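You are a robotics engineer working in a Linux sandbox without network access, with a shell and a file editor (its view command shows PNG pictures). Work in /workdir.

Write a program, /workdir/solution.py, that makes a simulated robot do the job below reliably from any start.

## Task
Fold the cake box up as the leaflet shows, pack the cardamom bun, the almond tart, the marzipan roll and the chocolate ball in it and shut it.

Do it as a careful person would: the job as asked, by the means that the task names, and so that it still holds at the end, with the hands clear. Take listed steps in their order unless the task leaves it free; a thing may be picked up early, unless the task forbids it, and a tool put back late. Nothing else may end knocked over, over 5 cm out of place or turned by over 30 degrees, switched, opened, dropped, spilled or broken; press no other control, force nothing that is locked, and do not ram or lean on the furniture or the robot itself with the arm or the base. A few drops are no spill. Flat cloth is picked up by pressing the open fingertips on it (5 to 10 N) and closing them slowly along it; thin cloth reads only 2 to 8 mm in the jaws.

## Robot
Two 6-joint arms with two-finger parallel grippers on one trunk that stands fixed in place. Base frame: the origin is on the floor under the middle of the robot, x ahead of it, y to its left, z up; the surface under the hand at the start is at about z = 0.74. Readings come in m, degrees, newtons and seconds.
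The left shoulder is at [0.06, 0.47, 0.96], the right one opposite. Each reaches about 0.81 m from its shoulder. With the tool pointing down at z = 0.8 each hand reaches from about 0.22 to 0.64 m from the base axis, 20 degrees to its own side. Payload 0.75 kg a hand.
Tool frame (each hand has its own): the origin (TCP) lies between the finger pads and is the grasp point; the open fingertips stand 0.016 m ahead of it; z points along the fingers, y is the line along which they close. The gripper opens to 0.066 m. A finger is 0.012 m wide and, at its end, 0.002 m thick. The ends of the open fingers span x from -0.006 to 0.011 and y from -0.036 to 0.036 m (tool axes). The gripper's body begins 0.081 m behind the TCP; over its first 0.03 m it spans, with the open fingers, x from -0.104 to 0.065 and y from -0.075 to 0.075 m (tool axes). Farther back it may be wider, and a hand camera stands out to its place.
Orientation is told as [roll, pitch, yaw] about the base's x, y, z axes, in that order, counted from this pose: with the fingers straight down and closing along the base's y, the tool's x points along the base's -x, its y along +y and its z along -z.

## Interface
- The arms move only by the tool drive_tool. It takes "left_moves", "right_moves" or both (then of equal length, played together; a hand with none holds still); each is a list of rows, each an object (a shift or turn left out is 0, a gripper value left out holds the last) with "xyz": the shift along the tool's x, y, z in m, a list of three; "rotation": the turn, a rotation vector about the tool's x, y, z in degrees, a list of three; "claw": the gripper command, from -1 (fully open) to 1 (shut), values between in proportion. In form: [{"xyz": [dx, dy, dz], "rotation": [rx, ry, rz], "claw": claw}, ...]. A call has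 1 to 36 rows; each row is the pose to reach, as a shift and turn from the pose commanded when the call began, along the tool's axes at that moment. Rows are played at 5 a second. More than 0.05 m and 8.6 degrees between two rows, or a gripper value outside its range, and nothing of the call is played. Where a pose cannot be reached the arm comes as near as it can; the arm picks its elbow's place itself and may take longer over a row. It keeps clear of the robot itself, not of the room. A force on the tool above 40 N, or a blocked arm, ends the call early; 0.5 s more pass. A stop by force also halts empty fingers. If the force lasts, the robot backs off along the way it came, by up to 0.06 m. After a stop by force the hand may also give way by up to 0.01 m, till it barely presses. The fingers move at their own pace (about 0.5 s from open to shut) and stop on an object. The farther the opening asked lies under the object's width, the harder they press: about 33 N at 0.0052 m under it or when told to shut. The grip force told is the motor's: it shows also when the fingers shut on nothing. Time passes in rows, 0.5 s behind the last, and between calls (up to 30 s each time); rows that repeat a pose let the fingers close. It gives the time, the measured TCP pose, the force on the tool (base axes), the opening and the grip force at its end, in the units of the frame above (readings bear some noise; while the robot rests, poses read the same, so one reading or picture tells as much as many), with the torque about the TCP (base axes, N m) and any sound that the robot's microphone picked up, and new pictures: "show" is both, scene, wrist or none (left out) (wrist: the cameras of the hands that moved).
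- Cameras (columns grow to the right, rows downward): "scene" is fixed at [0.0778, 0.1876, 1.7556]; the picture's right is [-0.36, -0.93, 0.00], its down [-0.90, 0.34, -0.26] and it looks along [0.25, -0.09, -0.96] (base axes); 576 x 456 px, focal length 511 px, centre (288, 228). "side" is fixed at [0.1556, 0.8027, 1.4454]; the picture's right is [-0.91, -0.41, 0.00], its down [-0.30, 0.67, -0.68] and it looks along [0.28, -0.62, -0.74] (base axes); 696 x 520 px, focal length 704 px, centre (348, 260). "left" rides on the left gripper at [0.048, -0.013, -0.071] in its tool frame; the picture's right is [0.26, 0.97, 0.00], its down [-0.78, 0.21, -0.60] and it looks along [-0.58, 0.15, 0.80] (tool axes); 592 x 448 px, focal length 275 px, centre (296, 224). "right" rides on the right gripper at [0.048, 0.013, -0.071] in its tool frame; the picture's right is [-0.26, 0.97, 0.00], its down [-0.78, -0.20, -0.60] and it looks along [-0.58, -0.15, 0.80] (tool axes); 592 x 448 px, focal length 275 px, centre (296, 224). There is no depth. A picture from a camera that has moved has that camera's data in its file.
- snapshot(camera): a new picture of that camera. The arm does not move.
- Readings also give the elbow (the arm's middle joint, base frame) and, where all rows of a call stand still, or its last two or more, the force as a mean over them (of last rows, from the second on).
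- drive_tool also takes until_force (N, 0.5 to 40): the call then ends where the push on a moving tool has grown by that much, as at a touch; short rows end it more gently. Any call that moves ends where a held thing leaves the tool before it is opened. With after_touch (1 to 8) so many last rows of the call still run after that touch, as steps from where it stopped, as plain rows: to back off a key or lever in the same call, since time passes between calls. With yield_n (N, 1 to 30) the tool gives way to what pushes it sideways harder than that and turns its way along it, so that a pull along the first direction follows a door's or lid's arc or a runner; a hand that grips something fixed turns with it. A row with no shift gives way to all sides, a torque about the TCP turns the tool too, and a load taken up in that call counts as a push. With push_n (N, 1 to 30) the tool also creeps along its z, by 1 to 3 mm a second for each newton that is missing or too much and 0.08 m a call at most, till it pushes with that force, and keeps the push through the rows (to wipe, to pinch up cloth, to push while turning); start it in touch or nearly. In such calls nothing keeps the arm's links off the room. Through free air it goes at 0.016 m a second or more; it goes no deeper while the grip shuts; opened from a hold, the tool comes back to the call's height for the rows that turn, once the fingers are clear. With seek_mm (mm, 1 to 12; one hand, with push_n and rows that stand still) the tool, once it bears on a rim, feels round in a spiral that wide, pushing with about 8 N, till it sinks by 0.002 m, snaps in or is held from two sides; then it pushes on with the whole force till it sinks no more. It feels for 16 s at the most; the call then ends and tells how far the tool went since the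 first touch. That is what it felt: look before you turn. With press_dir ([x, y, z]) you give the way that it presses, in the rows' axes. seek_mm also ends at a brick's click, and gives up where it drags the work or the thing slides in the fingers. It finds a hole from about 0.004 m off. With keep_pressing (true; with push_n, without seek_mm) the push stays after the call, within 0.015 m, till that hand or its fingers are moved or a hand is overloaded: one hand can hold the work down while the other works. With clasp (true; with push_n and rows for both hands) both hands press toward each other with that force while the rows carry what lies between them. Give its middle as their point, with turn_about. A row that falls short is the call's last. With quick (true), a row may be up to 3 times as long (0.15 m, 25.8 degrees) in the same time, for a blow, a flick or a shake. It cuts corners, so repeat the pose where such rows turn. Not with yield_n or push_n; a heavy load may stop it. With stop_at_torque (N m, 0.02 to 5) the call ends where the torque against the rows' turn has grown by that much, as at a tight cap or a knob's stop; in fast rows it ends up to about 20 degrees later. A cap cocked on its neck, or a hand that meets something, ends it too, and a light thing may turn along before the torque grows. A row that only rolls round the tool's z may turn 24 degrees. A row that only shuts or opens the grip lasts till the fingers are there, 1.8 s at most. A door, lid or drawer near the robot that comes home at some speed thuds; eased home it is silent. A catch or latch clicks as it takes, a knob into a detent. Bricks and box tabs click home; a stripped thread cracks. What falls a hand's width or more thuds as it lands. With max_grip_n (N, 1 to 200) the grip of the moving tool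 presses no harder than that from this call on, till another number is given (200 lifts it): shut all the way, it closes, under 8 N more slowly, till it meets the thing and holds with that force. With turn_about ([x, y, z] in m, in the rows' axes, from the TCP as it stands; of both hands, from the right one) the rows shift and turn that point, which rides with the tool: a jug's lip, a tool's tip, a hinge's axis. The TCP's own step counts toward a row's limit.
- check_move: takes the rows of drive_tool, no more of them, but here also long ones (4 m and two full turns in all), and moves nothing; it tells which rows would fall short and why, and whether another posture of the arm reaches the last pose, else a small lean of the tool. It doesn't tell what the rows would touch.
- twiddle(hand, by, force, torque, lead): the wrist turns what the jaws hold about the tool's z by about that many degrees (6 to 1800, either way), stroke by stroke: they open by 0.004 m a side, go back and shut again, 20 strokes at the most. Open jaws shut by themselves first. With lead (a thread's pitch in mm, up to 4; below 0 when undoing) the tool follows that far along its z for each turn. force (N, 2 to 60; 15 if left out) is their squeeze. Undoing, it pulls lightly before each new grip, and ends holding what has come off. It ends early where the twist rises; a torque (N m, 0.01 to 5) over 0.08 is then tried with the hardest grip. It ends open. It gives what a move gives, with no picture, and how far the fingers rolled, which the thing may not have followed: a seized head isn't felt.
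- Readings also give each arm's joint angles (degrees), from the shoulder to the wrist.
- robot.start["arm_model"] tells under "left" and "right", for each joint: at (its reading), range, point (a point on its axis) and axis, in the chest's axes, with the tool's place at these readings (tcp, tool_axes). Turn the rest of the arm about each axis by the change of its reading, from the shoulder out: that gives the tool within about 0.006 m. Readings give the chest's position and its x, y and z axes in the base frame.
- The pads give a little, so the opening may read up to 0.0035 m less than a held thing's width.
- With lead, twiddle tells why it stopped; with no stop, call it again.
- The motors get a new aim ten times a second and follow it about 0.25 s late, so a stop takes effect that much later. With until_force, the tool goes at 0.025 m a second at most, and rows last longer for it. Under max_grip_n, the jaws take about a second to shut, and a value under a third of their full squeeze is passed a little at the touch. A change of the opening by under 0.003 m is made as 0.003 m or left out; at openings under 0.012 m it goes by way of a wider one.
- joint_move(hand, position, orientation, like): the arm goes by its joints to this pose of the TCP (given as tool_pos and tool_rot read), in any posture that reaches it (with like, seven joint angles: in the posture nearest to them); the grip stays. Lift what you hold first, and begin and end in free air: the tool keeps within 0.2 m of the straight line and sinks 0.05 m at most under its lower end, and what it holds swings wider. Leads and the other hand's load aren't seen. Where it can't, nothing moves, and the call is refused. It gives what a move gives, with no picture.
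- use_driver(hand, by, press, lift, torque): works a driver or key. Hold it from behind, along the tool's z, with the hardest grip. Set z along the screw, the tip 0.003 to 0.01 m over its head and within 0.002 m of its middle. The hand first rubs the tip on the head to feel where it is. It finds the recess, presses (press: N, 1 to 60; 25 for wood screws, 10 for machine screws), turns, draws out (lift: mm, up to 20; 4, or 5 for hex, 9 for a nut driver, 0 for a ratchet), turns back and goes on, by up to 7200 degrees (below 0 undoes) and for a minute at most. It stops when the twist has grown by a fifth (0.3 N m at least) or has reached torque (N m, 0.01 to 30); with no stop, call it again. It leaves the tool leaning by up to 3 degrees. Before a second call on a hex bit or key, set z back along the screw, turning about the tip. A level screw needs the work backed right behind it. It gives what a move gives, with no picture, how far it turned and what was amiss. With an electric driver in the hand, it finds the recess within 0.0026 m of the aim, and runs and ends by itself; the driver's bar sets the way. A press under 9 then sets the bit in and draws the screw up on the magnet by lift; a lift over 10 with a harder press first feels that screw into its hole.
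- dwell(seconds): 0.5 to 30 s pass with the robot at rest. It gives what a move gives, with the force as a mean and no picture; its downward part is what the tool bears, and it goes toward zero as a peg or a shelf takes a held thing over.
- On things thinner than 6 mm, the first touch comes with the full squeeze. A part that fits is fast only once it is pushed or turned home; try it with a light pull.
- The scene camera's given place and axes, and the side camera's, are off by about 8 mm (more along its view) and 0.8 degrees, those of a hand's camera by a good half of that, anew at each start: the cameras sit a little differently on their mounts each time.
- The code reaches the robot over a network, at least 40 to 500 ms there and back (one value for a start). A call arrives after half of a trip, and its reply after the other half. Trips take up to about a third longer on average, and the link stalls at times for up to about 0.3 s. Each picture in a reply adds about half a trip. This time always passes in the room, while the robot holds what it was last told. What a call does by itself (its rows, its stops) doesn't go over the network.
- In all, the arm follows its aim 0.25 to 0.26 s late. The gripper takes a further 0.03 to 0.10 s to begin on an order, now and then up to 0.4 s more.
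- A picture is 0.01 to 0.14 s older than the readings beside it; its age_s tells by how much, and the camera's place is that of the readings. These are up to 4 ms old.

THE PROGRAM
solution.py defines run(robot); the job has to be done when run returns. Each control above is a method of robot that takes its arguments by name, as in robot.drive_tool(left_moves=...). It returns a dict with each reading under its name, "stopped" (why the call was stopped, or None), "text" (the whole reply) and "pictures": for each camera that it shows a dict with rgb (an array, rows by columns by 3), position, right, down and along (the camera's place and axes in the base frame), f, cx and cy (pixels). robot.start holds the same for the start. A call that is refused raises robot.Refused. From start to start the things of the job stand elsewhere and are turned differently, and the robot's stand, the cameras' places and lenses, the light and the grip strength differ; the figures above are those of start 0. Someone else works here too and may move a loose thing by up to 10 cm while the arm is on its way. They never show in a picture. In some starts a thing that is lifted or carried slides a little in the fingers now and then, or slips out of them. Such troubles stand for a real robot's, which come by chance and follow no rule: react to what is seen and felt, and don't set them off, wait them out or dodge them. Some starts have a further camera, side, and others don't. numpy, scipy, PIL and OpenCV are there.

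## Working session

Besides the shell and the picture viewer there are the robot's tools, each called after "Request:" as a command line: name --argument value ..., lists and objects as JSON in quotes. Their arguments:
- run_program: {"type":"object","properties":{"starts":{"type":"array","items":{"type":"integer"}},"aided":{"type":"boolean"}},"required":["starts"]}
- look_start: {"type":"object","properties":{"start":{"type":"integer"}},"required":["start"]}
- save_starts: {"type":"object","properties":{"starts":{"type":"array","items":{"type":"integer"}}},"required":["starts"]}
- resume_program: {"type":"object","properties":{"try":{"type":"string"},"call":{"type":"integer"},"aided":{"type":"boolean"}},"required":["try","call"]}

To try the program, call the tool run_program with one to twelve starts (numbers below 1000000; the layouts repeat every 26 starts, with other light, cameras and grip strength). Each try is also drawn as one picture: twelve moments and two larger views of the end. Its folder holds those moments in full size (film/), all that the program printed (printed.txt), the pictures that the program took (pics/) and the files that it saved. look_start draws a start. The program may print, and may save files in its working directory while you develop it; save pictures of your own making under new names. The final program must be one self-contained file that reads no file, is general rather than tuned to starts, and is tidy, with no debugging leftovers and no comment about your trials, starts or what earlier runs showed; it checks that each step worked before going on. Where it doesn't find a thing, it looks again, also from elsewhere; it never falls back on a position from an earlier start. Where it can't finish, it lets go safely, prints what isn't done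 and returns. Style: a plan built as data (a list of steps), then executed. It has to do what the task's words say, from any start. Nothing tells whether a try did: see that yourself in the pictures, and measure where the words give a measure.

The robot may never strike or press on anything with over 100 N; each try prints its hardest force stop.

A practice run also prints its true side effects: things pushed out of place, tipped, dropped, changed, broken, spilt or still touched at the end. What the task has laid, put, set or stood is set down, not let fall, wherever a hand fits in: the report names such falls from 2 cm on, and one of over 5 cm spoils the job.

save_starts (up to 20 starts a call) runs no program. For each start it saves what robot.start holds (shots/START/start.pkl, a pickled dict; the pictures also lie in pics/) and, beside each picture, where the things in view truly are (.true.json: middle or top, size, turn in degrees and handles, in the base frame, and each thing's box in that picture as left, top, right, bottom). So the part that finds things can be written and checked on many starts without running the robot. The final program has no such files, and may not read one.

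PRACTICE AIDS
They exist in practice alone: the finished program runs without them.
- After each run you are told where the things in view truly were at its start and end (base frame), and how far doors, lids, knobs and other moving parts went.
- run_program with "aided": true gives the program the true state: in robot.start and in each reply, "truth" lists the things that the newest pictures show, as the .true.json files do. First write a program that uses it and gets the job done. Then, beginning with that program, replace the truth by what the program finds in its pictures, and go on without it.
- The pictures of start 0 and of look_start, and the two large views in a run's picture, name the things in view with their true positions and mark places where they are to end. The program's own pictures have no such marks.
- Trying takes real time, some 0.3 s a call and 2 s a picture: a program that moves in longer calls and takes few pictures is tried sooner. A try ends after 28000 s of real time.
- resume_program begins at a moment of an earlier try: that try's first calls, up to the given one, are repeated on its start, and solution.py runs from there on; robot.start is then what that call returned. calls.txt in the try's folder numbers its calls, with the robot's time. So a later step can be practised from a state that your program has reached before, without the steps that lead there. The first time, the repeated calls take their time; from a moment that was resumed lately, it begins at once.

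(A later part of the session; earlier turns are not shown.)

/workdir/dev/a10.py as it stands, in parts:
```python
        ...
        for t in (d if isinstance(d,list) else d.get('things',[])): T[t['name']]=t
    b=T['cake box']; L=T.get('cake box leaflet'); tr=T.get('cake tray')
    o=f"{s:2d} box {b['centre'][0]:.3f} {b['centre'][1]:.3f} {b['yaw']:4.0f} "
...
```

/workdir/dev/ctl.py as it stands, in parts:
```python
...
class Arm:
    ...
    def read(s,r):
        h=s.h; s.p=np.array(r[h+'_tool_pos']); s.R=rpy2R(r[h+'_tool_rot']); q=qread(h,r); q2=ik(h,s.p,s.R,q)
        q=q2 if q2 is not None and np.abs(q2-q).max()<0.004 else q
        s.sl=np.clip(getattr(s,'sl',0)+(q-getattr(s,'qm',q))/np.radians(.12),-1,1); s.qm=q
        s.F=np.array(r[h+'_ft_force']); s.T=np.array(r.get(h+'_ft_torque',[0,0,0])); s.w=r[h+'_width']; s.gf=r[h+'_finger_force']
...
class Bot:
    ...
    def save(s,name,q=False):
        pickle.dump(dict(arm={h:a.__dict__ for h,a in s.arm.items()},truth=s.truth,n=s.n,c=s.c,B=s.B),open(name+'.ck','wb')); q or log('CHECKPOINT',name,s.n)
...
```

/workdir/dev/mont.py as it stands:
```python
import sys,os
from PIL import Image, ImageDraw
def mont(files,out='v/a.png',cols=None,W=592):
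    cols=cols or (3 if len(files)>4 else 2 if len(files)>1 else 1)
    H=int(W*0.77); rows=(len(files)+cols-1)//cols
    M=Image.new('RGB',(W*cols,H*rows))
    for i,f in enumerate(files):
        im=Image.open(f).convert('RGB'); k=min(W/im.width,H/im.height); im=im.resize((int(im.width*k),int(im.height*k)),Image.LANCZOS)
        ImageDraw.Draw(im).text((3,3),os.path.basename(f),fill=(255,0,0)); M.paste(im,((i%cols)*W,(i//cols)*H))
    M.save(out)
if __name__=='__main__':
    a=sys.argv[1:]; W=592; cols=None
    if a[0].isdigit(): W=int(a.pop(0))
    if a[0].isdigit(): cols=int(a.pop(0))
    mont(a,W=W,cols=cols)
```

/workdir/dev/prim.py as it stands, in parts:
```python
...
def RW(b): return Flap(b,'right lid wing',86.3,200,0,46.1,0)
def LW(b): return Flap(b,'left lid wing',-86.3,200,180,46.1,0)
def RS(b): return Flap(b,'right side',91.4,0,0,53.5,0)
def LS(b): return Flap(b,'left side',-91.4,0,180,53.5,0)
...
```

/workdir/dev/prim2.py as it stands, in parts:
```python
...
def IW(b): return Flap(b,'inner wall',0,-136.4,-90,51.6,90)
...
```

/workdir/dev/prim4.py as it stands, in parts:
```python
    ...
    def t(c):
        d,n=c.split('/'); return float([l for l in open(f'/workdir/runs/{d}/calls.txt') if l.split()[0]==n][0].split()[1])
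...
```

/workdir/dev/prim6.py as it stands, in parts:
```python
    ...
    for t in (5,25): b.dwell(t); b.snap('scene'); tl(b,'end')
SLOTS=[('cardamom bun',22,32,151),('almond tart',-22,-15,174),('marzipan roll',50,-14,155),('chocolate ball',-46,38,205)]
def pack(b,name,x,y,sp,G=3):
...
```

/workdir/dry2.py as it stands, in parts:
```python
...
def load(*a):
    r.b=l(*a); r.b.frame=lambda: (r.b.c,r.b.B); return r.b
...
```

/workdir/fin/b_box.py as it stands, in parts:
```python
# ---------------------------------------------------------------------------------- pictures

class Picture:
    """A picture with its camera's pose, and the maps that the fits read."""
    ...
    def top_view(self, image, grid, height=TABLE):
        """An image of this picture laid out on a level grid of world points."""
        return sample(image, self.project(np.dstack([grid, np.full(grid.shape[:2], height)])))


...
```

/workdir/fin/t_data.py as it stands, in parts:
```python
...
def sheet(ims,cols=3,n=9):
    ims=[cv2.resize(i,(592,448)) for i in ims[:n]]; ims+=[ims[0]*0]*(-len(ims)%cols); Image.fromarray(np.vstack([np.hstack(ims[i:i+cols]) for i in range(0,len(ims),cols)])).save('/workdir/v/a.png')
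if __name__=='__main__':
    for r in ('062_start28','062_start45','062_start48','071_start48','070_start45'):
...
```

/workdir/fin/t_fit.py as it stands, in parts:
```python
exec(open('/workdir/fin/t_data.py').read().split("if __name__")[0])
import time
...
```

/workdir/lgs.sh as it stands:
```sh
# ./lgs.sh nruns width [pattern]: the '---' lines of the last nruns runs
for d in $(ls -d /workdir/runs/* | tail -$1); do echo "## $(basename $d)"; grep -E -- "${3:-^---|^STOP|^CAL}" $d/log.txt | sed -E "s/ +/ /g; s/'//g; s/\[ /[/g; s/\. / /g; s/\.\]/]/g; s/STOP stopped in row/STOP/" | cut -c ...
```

```bash
cd /workdir; cat > fin/t_cakes0.py <<'E'
exec(open('/workdir/fin/t_data.py').read().split("if __name__")[0])
def truth(s):
    return {t['name']:t for f in glob.glob(f'/workdir/shots/{s}/pics/*.true.json') for t in (lambda d:d if isinstance(d,list) else d['things'])(json.load(open(f)))}
ims=[]
for s in range(26):
    st=pickle.load(open(f'/workdir/shots/{s}/start.pkl','rb')); T=truth(s); C=[T[n]['centre'] for n in ('cardamom bun','almond tart','marzipan roll','chocolate ball','cake tray') if n in T]
    c=np.mean(C,0) if C else [.4,-.2]; g=np.stack(np.meshgrid(c[0]+np.linspace(.15,-.15,230),c[1]+np.linspace(.15,-.15,230),indexing='ij'),-1)
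    p=Picture('scene',st['pictures']['scene']); im=np.nan_to_num(p.top_view(p.rgb,g,.76)).astype('u1'); cv2.putText(im,str(s),(3,14),0,.5,(255,0,0),1); ims.append(im)
    print(s,[(n[:3],T[n]['size'][:2],T[n]['tilt']) for n in ('cardamom bun','almond tart','marzipan roll','chocolate ball') if n in T]) if s<5 else 0
ims+=[ims[0]*0]*2; Image.fromarray(np.vstack([np.hstack(ims[i:i+7]) for i in range(0,28,7)])).save('/workdir/v/a.png')
E
python3 fin/t_cakes0.py; cp v/a.png v/b.png; python3 dev/mont.py 592 3 $(ls runs/071_start48/pics/*right.png | tail -22 | head -12 | awk 'NR%2==1')
```

```text
0 [('car', [0.054, 0.054], 0), ('alm', [0.063, 0.045], 0), ('mar', [0.068, 0.026], 2), ('cho', [0.035, 0.035], 0)]
1 [('car', [0.054, 0.054], 0), ('alm', [0.063, 0.045], 0), ('mar', [0.068, 0.026], 2), ('cho', [0.035, 0.035], 0)]
2 [('car', [0.054, 0.054], 0), ('alm', [0.063, 0.045], 0), ('mar', [0.068, 0.026], 2), ('cho', [0.035, 0.035], 0)]
3 [('car', [0.054, 0.054], 0), ('alm', [0.063, 0.045], 0), ('mar', [0.068, 0.026], 2), ('cho', [0.035, 0.035], 0)]
4 [('car', [0.054, 0.054], 0), ('alm', [0.063, 0.045], 0), ('mar', [0.068, 0.026], 2), ('cho', [0.035, 0.035], 0)]
```

View /workdir/v/b.png

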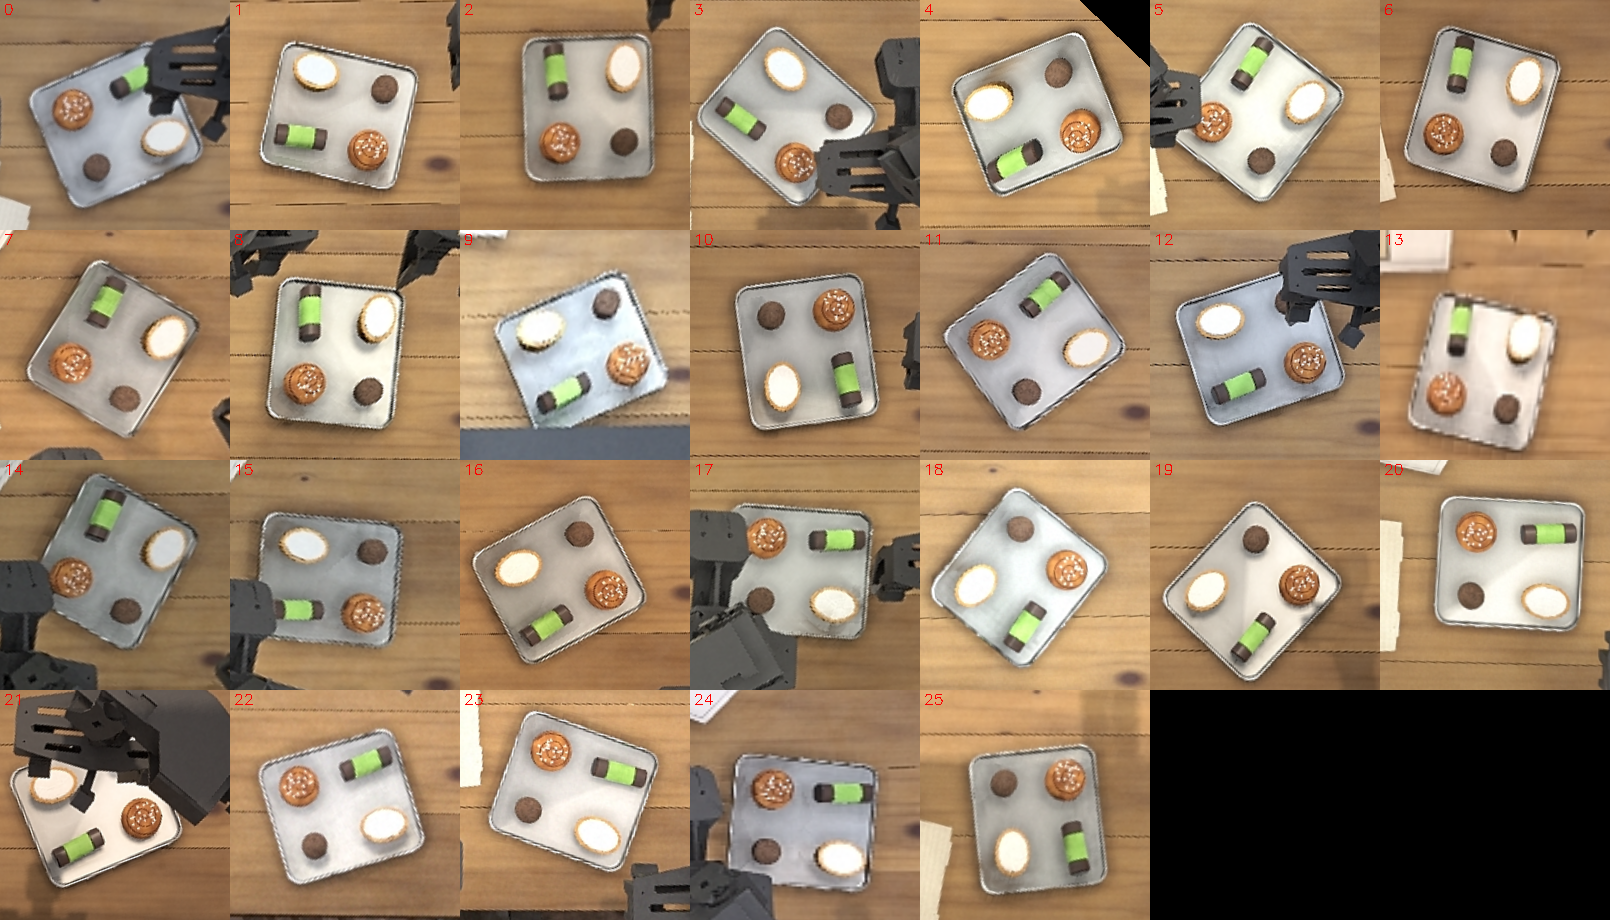

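View /workdir/v/a.png

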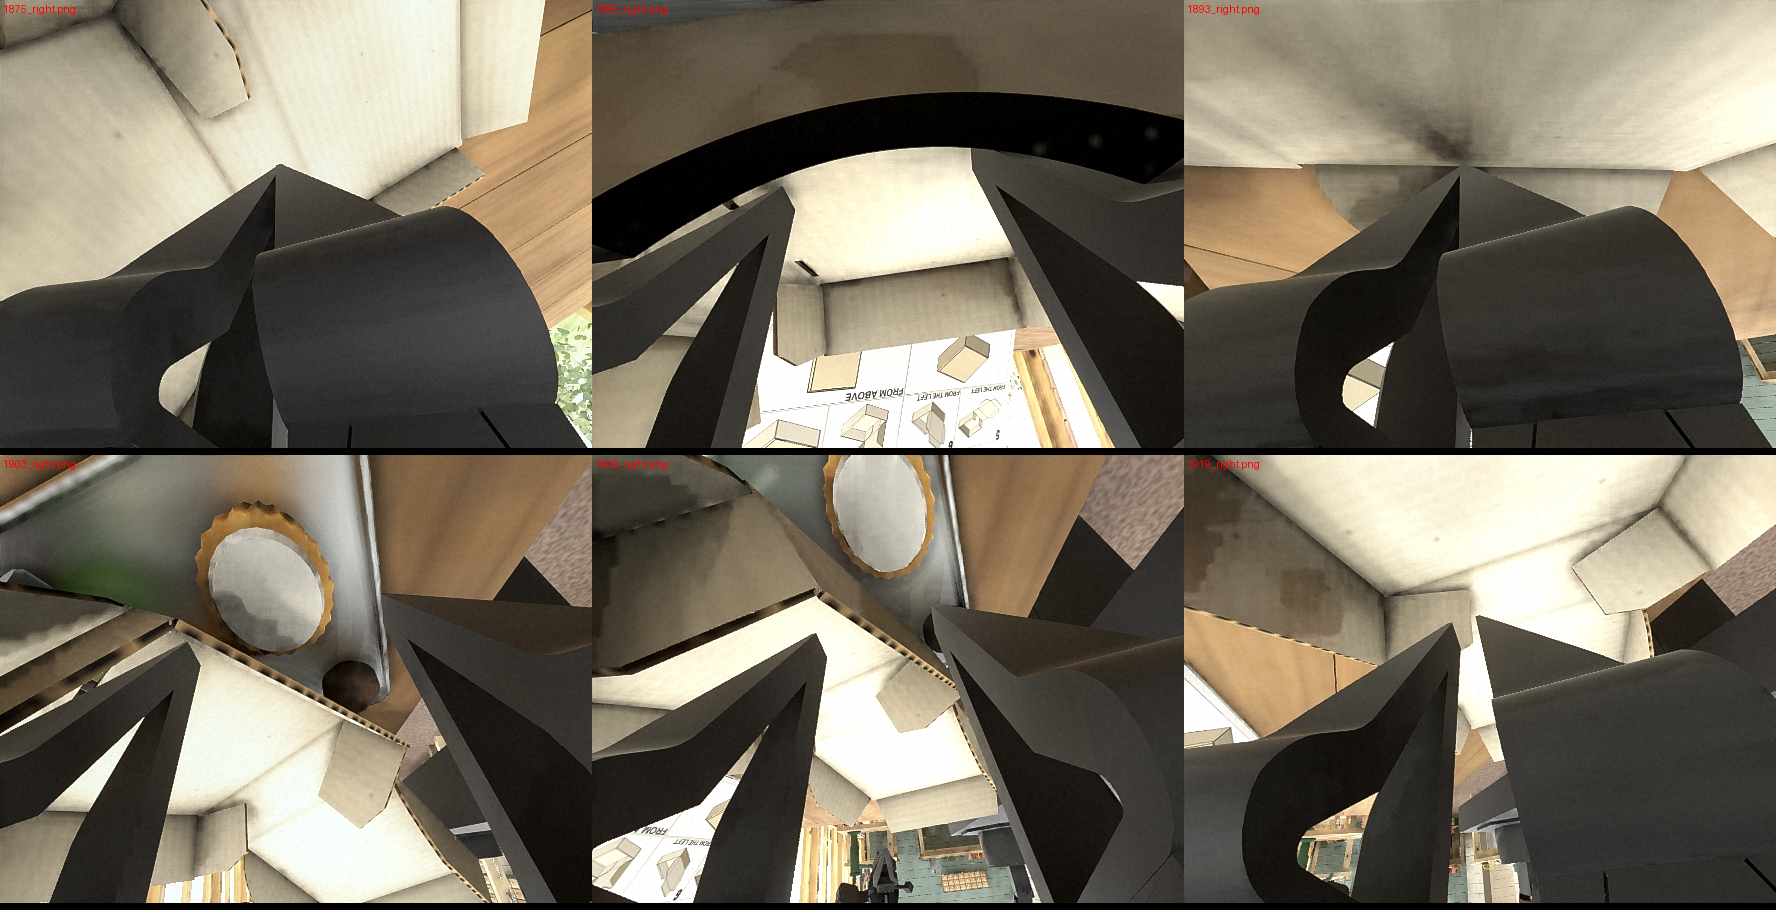

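```bash
cd /workdir
for r in 070_start45 064_start45 065_start45 071_start48; do echo "## $r"; grep -E -- '^---|^STOP|^TEXT' runs/$r/log.txt | sed -E "s/ +/ /g; s/'//g; s/\[ /[/g; s/\. / /g; s/\.\]/]/g; s/STOP stopped in row/STOP/" | cut -c1-150 | head -42; done
```

```text
## 070_start45
--- 1384 lift 2/26 27 11 66 | 89 88 81 83 89 89 | 90 80 99 [2 231 136] [0 -5 -16] box [337 117] -5 1
--- 1387 pull 2/26 62 8 42 | 89 88 87 88 89 89 | 90 80 99 [1 142 202] [-10 9 -9] box [337 117] -5 
--- 1391 hoisted 22 0 72 | 89 88 80 84 89 89 | 90 80 99 [-2 249 164] [-1 -0 -9] box [337 116] -5 
--- 1398 b65 0/20 63 9 72 | 89 88 87 88 89 89 | 90 80 99 [1 146 172] [0 3 -8] box [337 116] -5 
--- 1401 b91 0/20 90 17 72 | 89 87 90 90 89 89 | 90 80 99 [-1 38 181] [-8 6 2] box [337 116] -5 
--- 1405 backed 41 4 72 | 89 87 85 85 89 89 | 90 80 99 [-2 253 120] [-9 -5 2] box [337 116] -5 
--- 1424 b68 66/0 71 6 72 | 89 87 88 88 89 89 | 90 80 99 [-1 122 89] [10 3 -10] box [336 119] -5 1
--- 1424 r 71 6 72 | 89 87 88 88 89 89 | 90 80 99 [-2 -83 39] [-3 -6 4] box [336 119] -5 1
--- 1427 b91 66/0 90 22 72 | 89 87 90 90 89 89 | 90 80 99 [-4 61 81] [-7 6 8] box [337 126] -5 9
--- 1427 r 90 22 72 | 89 87 90 90 89 89 | 90 80 99 [-6 -87 41] [-3 -9 4] box [337 126] -5 9
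--- 1430 wall 66/0 91 26 72 | 89 87 94 94 89 89 | 90 80 99 [-5 60 77] [-7 25 8] box [345 120] -5 7
--- 1430 r 91 26 72 | 89 87 94 94 89 89 | 90 80 99 [-12 -85 35] [1 -17 3] box [345 120] -5 7
--- 1433 clamp 66/0 91 26 72 | 89 87 107 107 89 89 | 90 80 99 [-5 57 83] [-2 36 -4] box [349 120] -6 9
--- 1433 r 91 26 72 | 89 87 107 107 89 89 | 90 80 99 [-18 -86 31] [3 -27 5] box [349 120] -6 9
--- 1436 lam46 66/0 91 50 72 | 89 87 112 112 89 89 | 90 80 99 [-4 50 75] [1 39 -4] box [347 120] -6 8
--- 1439 lam37 66/0 91 63 72 | 89 87 112 112 89 89 | 90 80 99 [-3 47 69] [2 39 -5] box [345 119] -6 7
--- 1442 lam30 66/1 91 72 76 | 89 87 112 112 89 89 | 90 80 99 [-2 45 65] [5 39 -4] box [344 119] -6 6
--- 1445 relax 66/0 90 67 78 | 89 88 90 90 89 89 | 90 80 99 [-4 49 62] [-1 3 -6] box [340 114] -5 
--- 1451 flap 66/0 90 65 125 | 89 88 90 90 89 89 | 90 80 99 [-7 -54 85] [-6 -13 4] box [340 109] -5 
--- 1454 down 66/0 90 76 131 | 89 88 90 90 89 89 | 90 80 99 [-9 -55 60] [1 0 4] box [340 109] -5 
--- 1457 off 66/0 90 77 98 | 89 88 90 90 89 89 | 90 80 99 [-1 -80 110] [-2 -2 -8] box [339 109] -5 
--- 1460 lam9 66/0 90 90 91 | 89 88 90 90 89 89 | 90 80 99 [-4 49 50] [-6 8 5] box [338 108] -5 
--- 1463 top 66/0 90 90 91 | 89 88 90 90 89 89 | 90 80 99 [0 -39 73] [1 -1 4] box [338 108] -5 
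--- 1466 press 66/0 90 93 90 | 89 88 90 90 90 90 | 90 80 99 [-2 -39 54] [-1 -3 14] box [338 107] -5 
--- 1472 gone 66/0 66 57 91 | 89 88 88 88 90 90 | 90 80 99 [-1 -47 129] [4 10 -6] box [339 106] -4 
--- 1474 end 60 58 91 | 89 88 88 88 90 90 | 90 80 99 [1 90 135] [2 -2 -4] box [340 93] -4 1
## 064_start45
--- 1192 anchored 0 2 9 | 87 89 83 86 | [1 -463 247] 65.9/0 [1 -0 0] box [333 109] -5 
--- 1198 in 0 3 9 | 87 89 83 86 | [0 -153 24] 65.9/0 [-6 -10 4] box [334 109] -5 
--- 1200 up 8 9 17 | 87 89 83 86 | [2 -138 46] 65.9/0 [-1 -4 -8] box [334 109] -5 
--- 1202 root 8 9 17 | 87 89 83 86 | [-3 -117 26] 65.9/0 [-6 -12 5] box [334 110] -5 
--- 1204 w30 35 6 12 | 87 89 83 86 | [-3 -93 48] 65.9/0 [-1 -5 -9] box [334 110] -5 
--- 1206 w60 70 4 12 | 84 89 86 88 | [-8 -70 69] 65.9/0 [-1 -7 -7] box [334 110] -5 
--- 1208 w88 91 4 12 | 84 88 97 104 | [-11 -52 75] 65.9/0 [-8 -22 7] box [334 111] -5 
--- 1210 free 47 4 12 | 84 88 83 87 | [-1 -149 107] 65.9/0 [7 11 -7] box [334 111] -5 
--- 1221 h88 91 21 25 | 83 88 97 108 | [-56 -61 74] 0.0/18 [-6 -19 5] box [334 111] -5 
--- 1223 r90 86 60 29 | 83 88 91 89 | [-53 -66 55] 37.4/1 [-7 -13 7] box [335 111] -5 
--- 1225 r120 90 96 28 | 90 90 93 90 | [-52 -65 34] 41.4/0 [-6 -16 4] box [335 111] -5 
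--- 1227 r150 90 97 61 | 90 90 90 90 | [-50 -69 11] 34.8/1 [-6 -15 7] box [335 111] -5 
--- 1229 low 89 97 63 | 90 90 90 90 | [-51 -67 8] 31.1/1 [-6 -17 6] box [335 111] -5 
--- 1231 sq15 89 89 74 | 90 90 90 90 | [-51 -66 8] 23.3/13 [6 22 -0] box [335 111] -5 
--- 1233 sq22 90 69 108 | 89 90 90 90 | [-51 -72 9] 11.5/18 [3 13 -2] box [335 111] -5 
--- 1235 sq33 90 71 109 | 89 90 90 90 | [-51 -73 8] 8.5/18 [6 25 -4] box [335 112] -5 
--- 1237 open 90 78 102 | 89 90 90 90 | [-50 -77 7] 22.6/0 [6 21 -4] box [335 112] -5 
--- 1239 up 90 78 101 | 89 90 90 90 | [-50 -78 106] 40.3/0 [-2 -4 -7] box [335 112] -5 
--- 1242 free 90 78 101 | 89 90 90 90 | [-49 -77 107] 40.3/0 [-0 -1 -6] box [334 111] -5 
## 065_start45
TEXT [heard: click, click]
--- 1253 ridge 90 80 99 | 89 90 90 90 | [-1 -79 56] 0.0/18 [-4 -5 19] box [335 111] -5 3
--- 1256 off 90 80 99 | 89 90 90 90 | [-1 -75 136] 0.0/18 [-2 -1 -7] box [335 111] -5 
STOP 2 (left hand): the force on the tool passed i
STOP 3 (left hand): the force on the tool passed i
--- 1304 fold 156 D42 w18 17.0/1 z4.2 t41.3 F-2 F n21 10 11 16 X 15 12 7 14 X | 148.8 => 87.5 [407 200]
STOP 6 (left hand): the held thing left the tool; 
STOP 1 (left hand): the force on the tool passed i
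--- 1343 fold 170 D42 w9 8.5/26 z3.6 t39.8 F5 F n17 14 11 17 21 25 19 18 19 X | 165.8 => 98.9 [409 192]
--- 1374 lift 0 16 92 | 89 87 80 83 89 90 | 90 82 99 [-0 226 130] [-10 8 0] box [335 108] -5 2
--- 1377 back 0 0 94 | 89 87 80 83 89 90 | 90 82 99 [-1 242 114] [-0 1 -8] box [335 109] -5 
--- 1384 in 0 1 94 | 89 87 80 83 89 90 | 90 82 99 [-0 237 30] [9 3 -8] box [335 108] -5 
--- 1387 l45 0 36 94 | 89 87 80 83 89 90 | 90 82 99 [-3 165 168] [-1 2 -10] box [335 107] -5 2
--- 1390 l90 5 36 94 | 89 87 80 84 89 90 | 90 82 99 [-4 30 205] [-7 6 1] box [335 108] -5 
--- 1393 free 5 16 94 | 89 87 80 84 89 90 | 90 82 99 [-3 233 138] [-11 -4 1] box [335 108] -5 
--- 1422 s100 5 9 109 | 89 87 80 83 89 90 | 90 82 98 [19 21 173] [-11 5 0] box [343 154] -7 
--- 1425 s125 5 9 109 | 89 87 80 83 89 90 | 90 82 98 [21 -22 153] [-10 7 2] box [343 154] -7 
--- 1428 s140 5 9 109 | 89 87 80 83 89 90 | 90 82 98 [23 -45 133] [-10 8 1] box [343 154] -7 
--- 1431 s152 5 9 109 | 89 87 80 83 89 90 | 90 82 98 [24 -57 112] [-8 8 2] box [343 154] -7 
--- 1434 alone 5 9 109 | 89 87 80 83 89 90 | 90 82 98 [26 -57 111] [-9 7 0] box [343 154] -7 
--- 1437 s160 5 9 109 | 89 87 80 83 89 90 | 90 82 98 [22 -63 94] [-11 10 1] box [343 154] -7 
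--- 1440 s168 5 9 109 | 89 87 80 83 89 90 | 90 82 98 [24 -67 78] [-10 10 2] box [343 154] -7 
--- 1443 s180 5 9 109 | 89 87 80 83 89 90 | 90 82 98 [25 -67 50] [4 -3 5] box [343 153] -7 
--- 1446 press10 5 9 109 | 89 87 80 83 89 90 | 90 82 98 [23 -62 43] [1 -2 4] box [343 153] -7 
--- 1449 press20 5 9 109 | 89 87 80 83 89 90 | 90 82 98 [15 -48 26] [-7 6 2] box [343 153] -7 
--- 1453 released 5 9 109 | 89 87 80 83 89 90 | 90 82 98 [24 -40 135] [10 -8 -4] box [343 153] -7 
## 071_start48
STOP 2 (left hand): the force on the tool passed i
--- 1602 fold 152 D41 w20 17.6/0 z1.4 t40.9 F26 F n23 8 14 15 X 10 11 9 10 9 | 152.4 => 89.6 [415 198]
STOP 3 (left hand): the force on the tool passed i
STOP 3 (left hand): the force on the tool passed i
--- 1648 again D16 -4/9 | 49/5 44/10 52/0 49/0 45/0 44/0 F n21 12 10 19 X X 20 20 19 27.2 => 27.2
STOP 3 (left hand): the force on the tool passed i
STOP 4 (left hand): the force on the tool passed i
STOP 4 (left hand): the force on the tool passed i
--- 1681 again D16 1/7 | 55/7 51/9 38/0 35/0 29/1 27/0 F n26 18 15 23 20 X X X 16 113.4 => 60.5
--- 1693 creased 0 0 60 | 88 90 80 82 88 88 | 0 8 3 [90 1 80] [-1 1 -8] box [334 111] -5 
--- 1704 anchored 0 8 3 | 88 88 80 72 | [2 -466 246] 65.9/0 [-1 0 -0] box [332 112] -5 
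--- 1710 in 0 8 3 | 88 88 80 72 | [1 -153 26] 65.9/0 [-5 -8 6] box [332 112] -5 
--- 1712 up 9 17 9 | 88 88 80 72 | [1 -136 47] 65.9/0 [-1 -3 -7] box [332 112] -5 
--- 1714 root 8 17 9 | 88 88 80 72 | [-3 -114 26] 65.9/0 [-6 -10 6] box [332 113] -5 
--- 1716 w30 34 11 6 | 86 82 80 74 | [-2 -90 46] 65.9/0 [-1 -5 -10] box [332 113] -5 
--- 1718 w60 68 11 6 | 83 78 86 84 | [-5 -70 66] 65.9/0 [1 -4 -10] box [332 113] -5 
--- 1720 w88 95 11 6 | 81 77 133 116 | [-8 -50 75] 65.9/0 [-8 -21 6] box [332 114] -5 
--- 1722 free 49 11 6 | 81 77 80 76 | [-1 -149 105] 65.9/0 [6 10 -8] box [332 114] -5 
--- 1733 h88 95 27 13 | 79 77 125 114 | [-56 -57 75] 0.0/26 [-6 -19 4] box [332 114] -5 
--- 1735 r90 91 59 18 | 82 82 103 103 | [-54 -61 59] 37.4/3 [-6 -10 8] box [332 114] -5 
--- 1737 r120 92 43 57 | 83 83 101 102 | [-52 -58 51] 41.3/0 [-10 -23 18] box [332 114] -5 
STOP 5 (right hand): the force on the tool passed 
--- 1739 r150 87 51 88 | 86 86 89 89 | [-52 -61 29] 35.8/3 [7 23 -5] box [332 113] -5 1
--- 1741 open 88 50 102 | 87 87 89 89 | [-52 -68 33] 22.4/2 [-1 -4 -6] box [332 120] -4 
--- 1743 up 52 29 55 | 87 87 89 85 | [-52 -66 141] 40.3/0 [-0 -2 -7] box [332 119] -4 
--- 1746 free 52 29 55 | 87 87 85 85 | [-52 -66 142] 40.3/0 [1 1 -6] box [332 119] -4 
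--- 1757 ridge 40 38 82 | 87 87 83 83 | [1 -75 61] 0.0/24 [4 9 19] box [332 119] -4 2
--- 1760 off 46 29 55 | 87 87 84 84 | [2 -74 140] 0.0/24 [-1 1 -7] box [332 119] -4 
--- 1790 lift 2/33 32 6 47 | 88 89 80 82 87 84 | 39 38 85 [1 233 140] [-0 -13 -24] box [334 125] -4 
--- 1793 pull 2/33 61 5 38 | 88 89 84 84 87 83 | 39 38 51 [0 140 211] [-14 5 -16] box [338 125] -5 3
--- 1797 hoisted 23 5 55 | 88 89 81 83 83 83 | 39 26 51 [-1 258 167] [1 -1 -9] box [338 124] -5 
--- 1804 b65 0/26 65 9 55 | 88 89 84 85 83 83 | 39 26 51 [2 139 180] [1 3 -9] box [338 124] -5 
--- 1807 b91 0/26 91 13 55 | 88 89 92 92 83 83 | 39 26 51 [5 41 191] [-8 6 2] box [338 123] -5 
--- 1811 backed 40 0 55 | 88 89 81 83 82 83 | 39 26 51 [-5 254 119] [-10 -4 4] box [338 123] -5 
--- 1836 cardamom bun 20 140 63.0/1.8 [4.6 7.1 11.8] 44.2/0.1 [0.367, -0.149, 0.753] 1 0.0/12.6 [0.6 -0.7 -1.5] 0.753 => [-68 -12 13] 1 [410 -95]
--- 1858 almond tart 20 -169 55.0/2.7 [0.7 2.9 1 ] 38.4/0.1 [0.31, -0.264, 0.757] 0 0.0/0.2 [0.7 2.5 7.7] 0.757 => [-136 -20 17] 0 [408 -169]
--- 1880 marzipan roll 20 -157 36.2/6.6 [2.7 2.7 9.6] 14.7/0.0 [0.403, -0.228, 0.751] 3 0.0/0.8 [-2 1.9 0.9] 0.751 => [-19 -35 11] 3 [407 -189]
STOP 5 (right hand): the held thing left the tool;
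--- 1904 chocolate ball 20 240 28.2/2.5 [-3.4 1.4 -2.5] 0.0/1.2 [0.314, -0.212, 0.759] 170 0.0/1.0 [1.4 0.7 5 ] 0.759 => [-190 62 19] 170 [492 -122]
--- 1904 right out of reach [0.55 -0.1806 0.88 ] None
```

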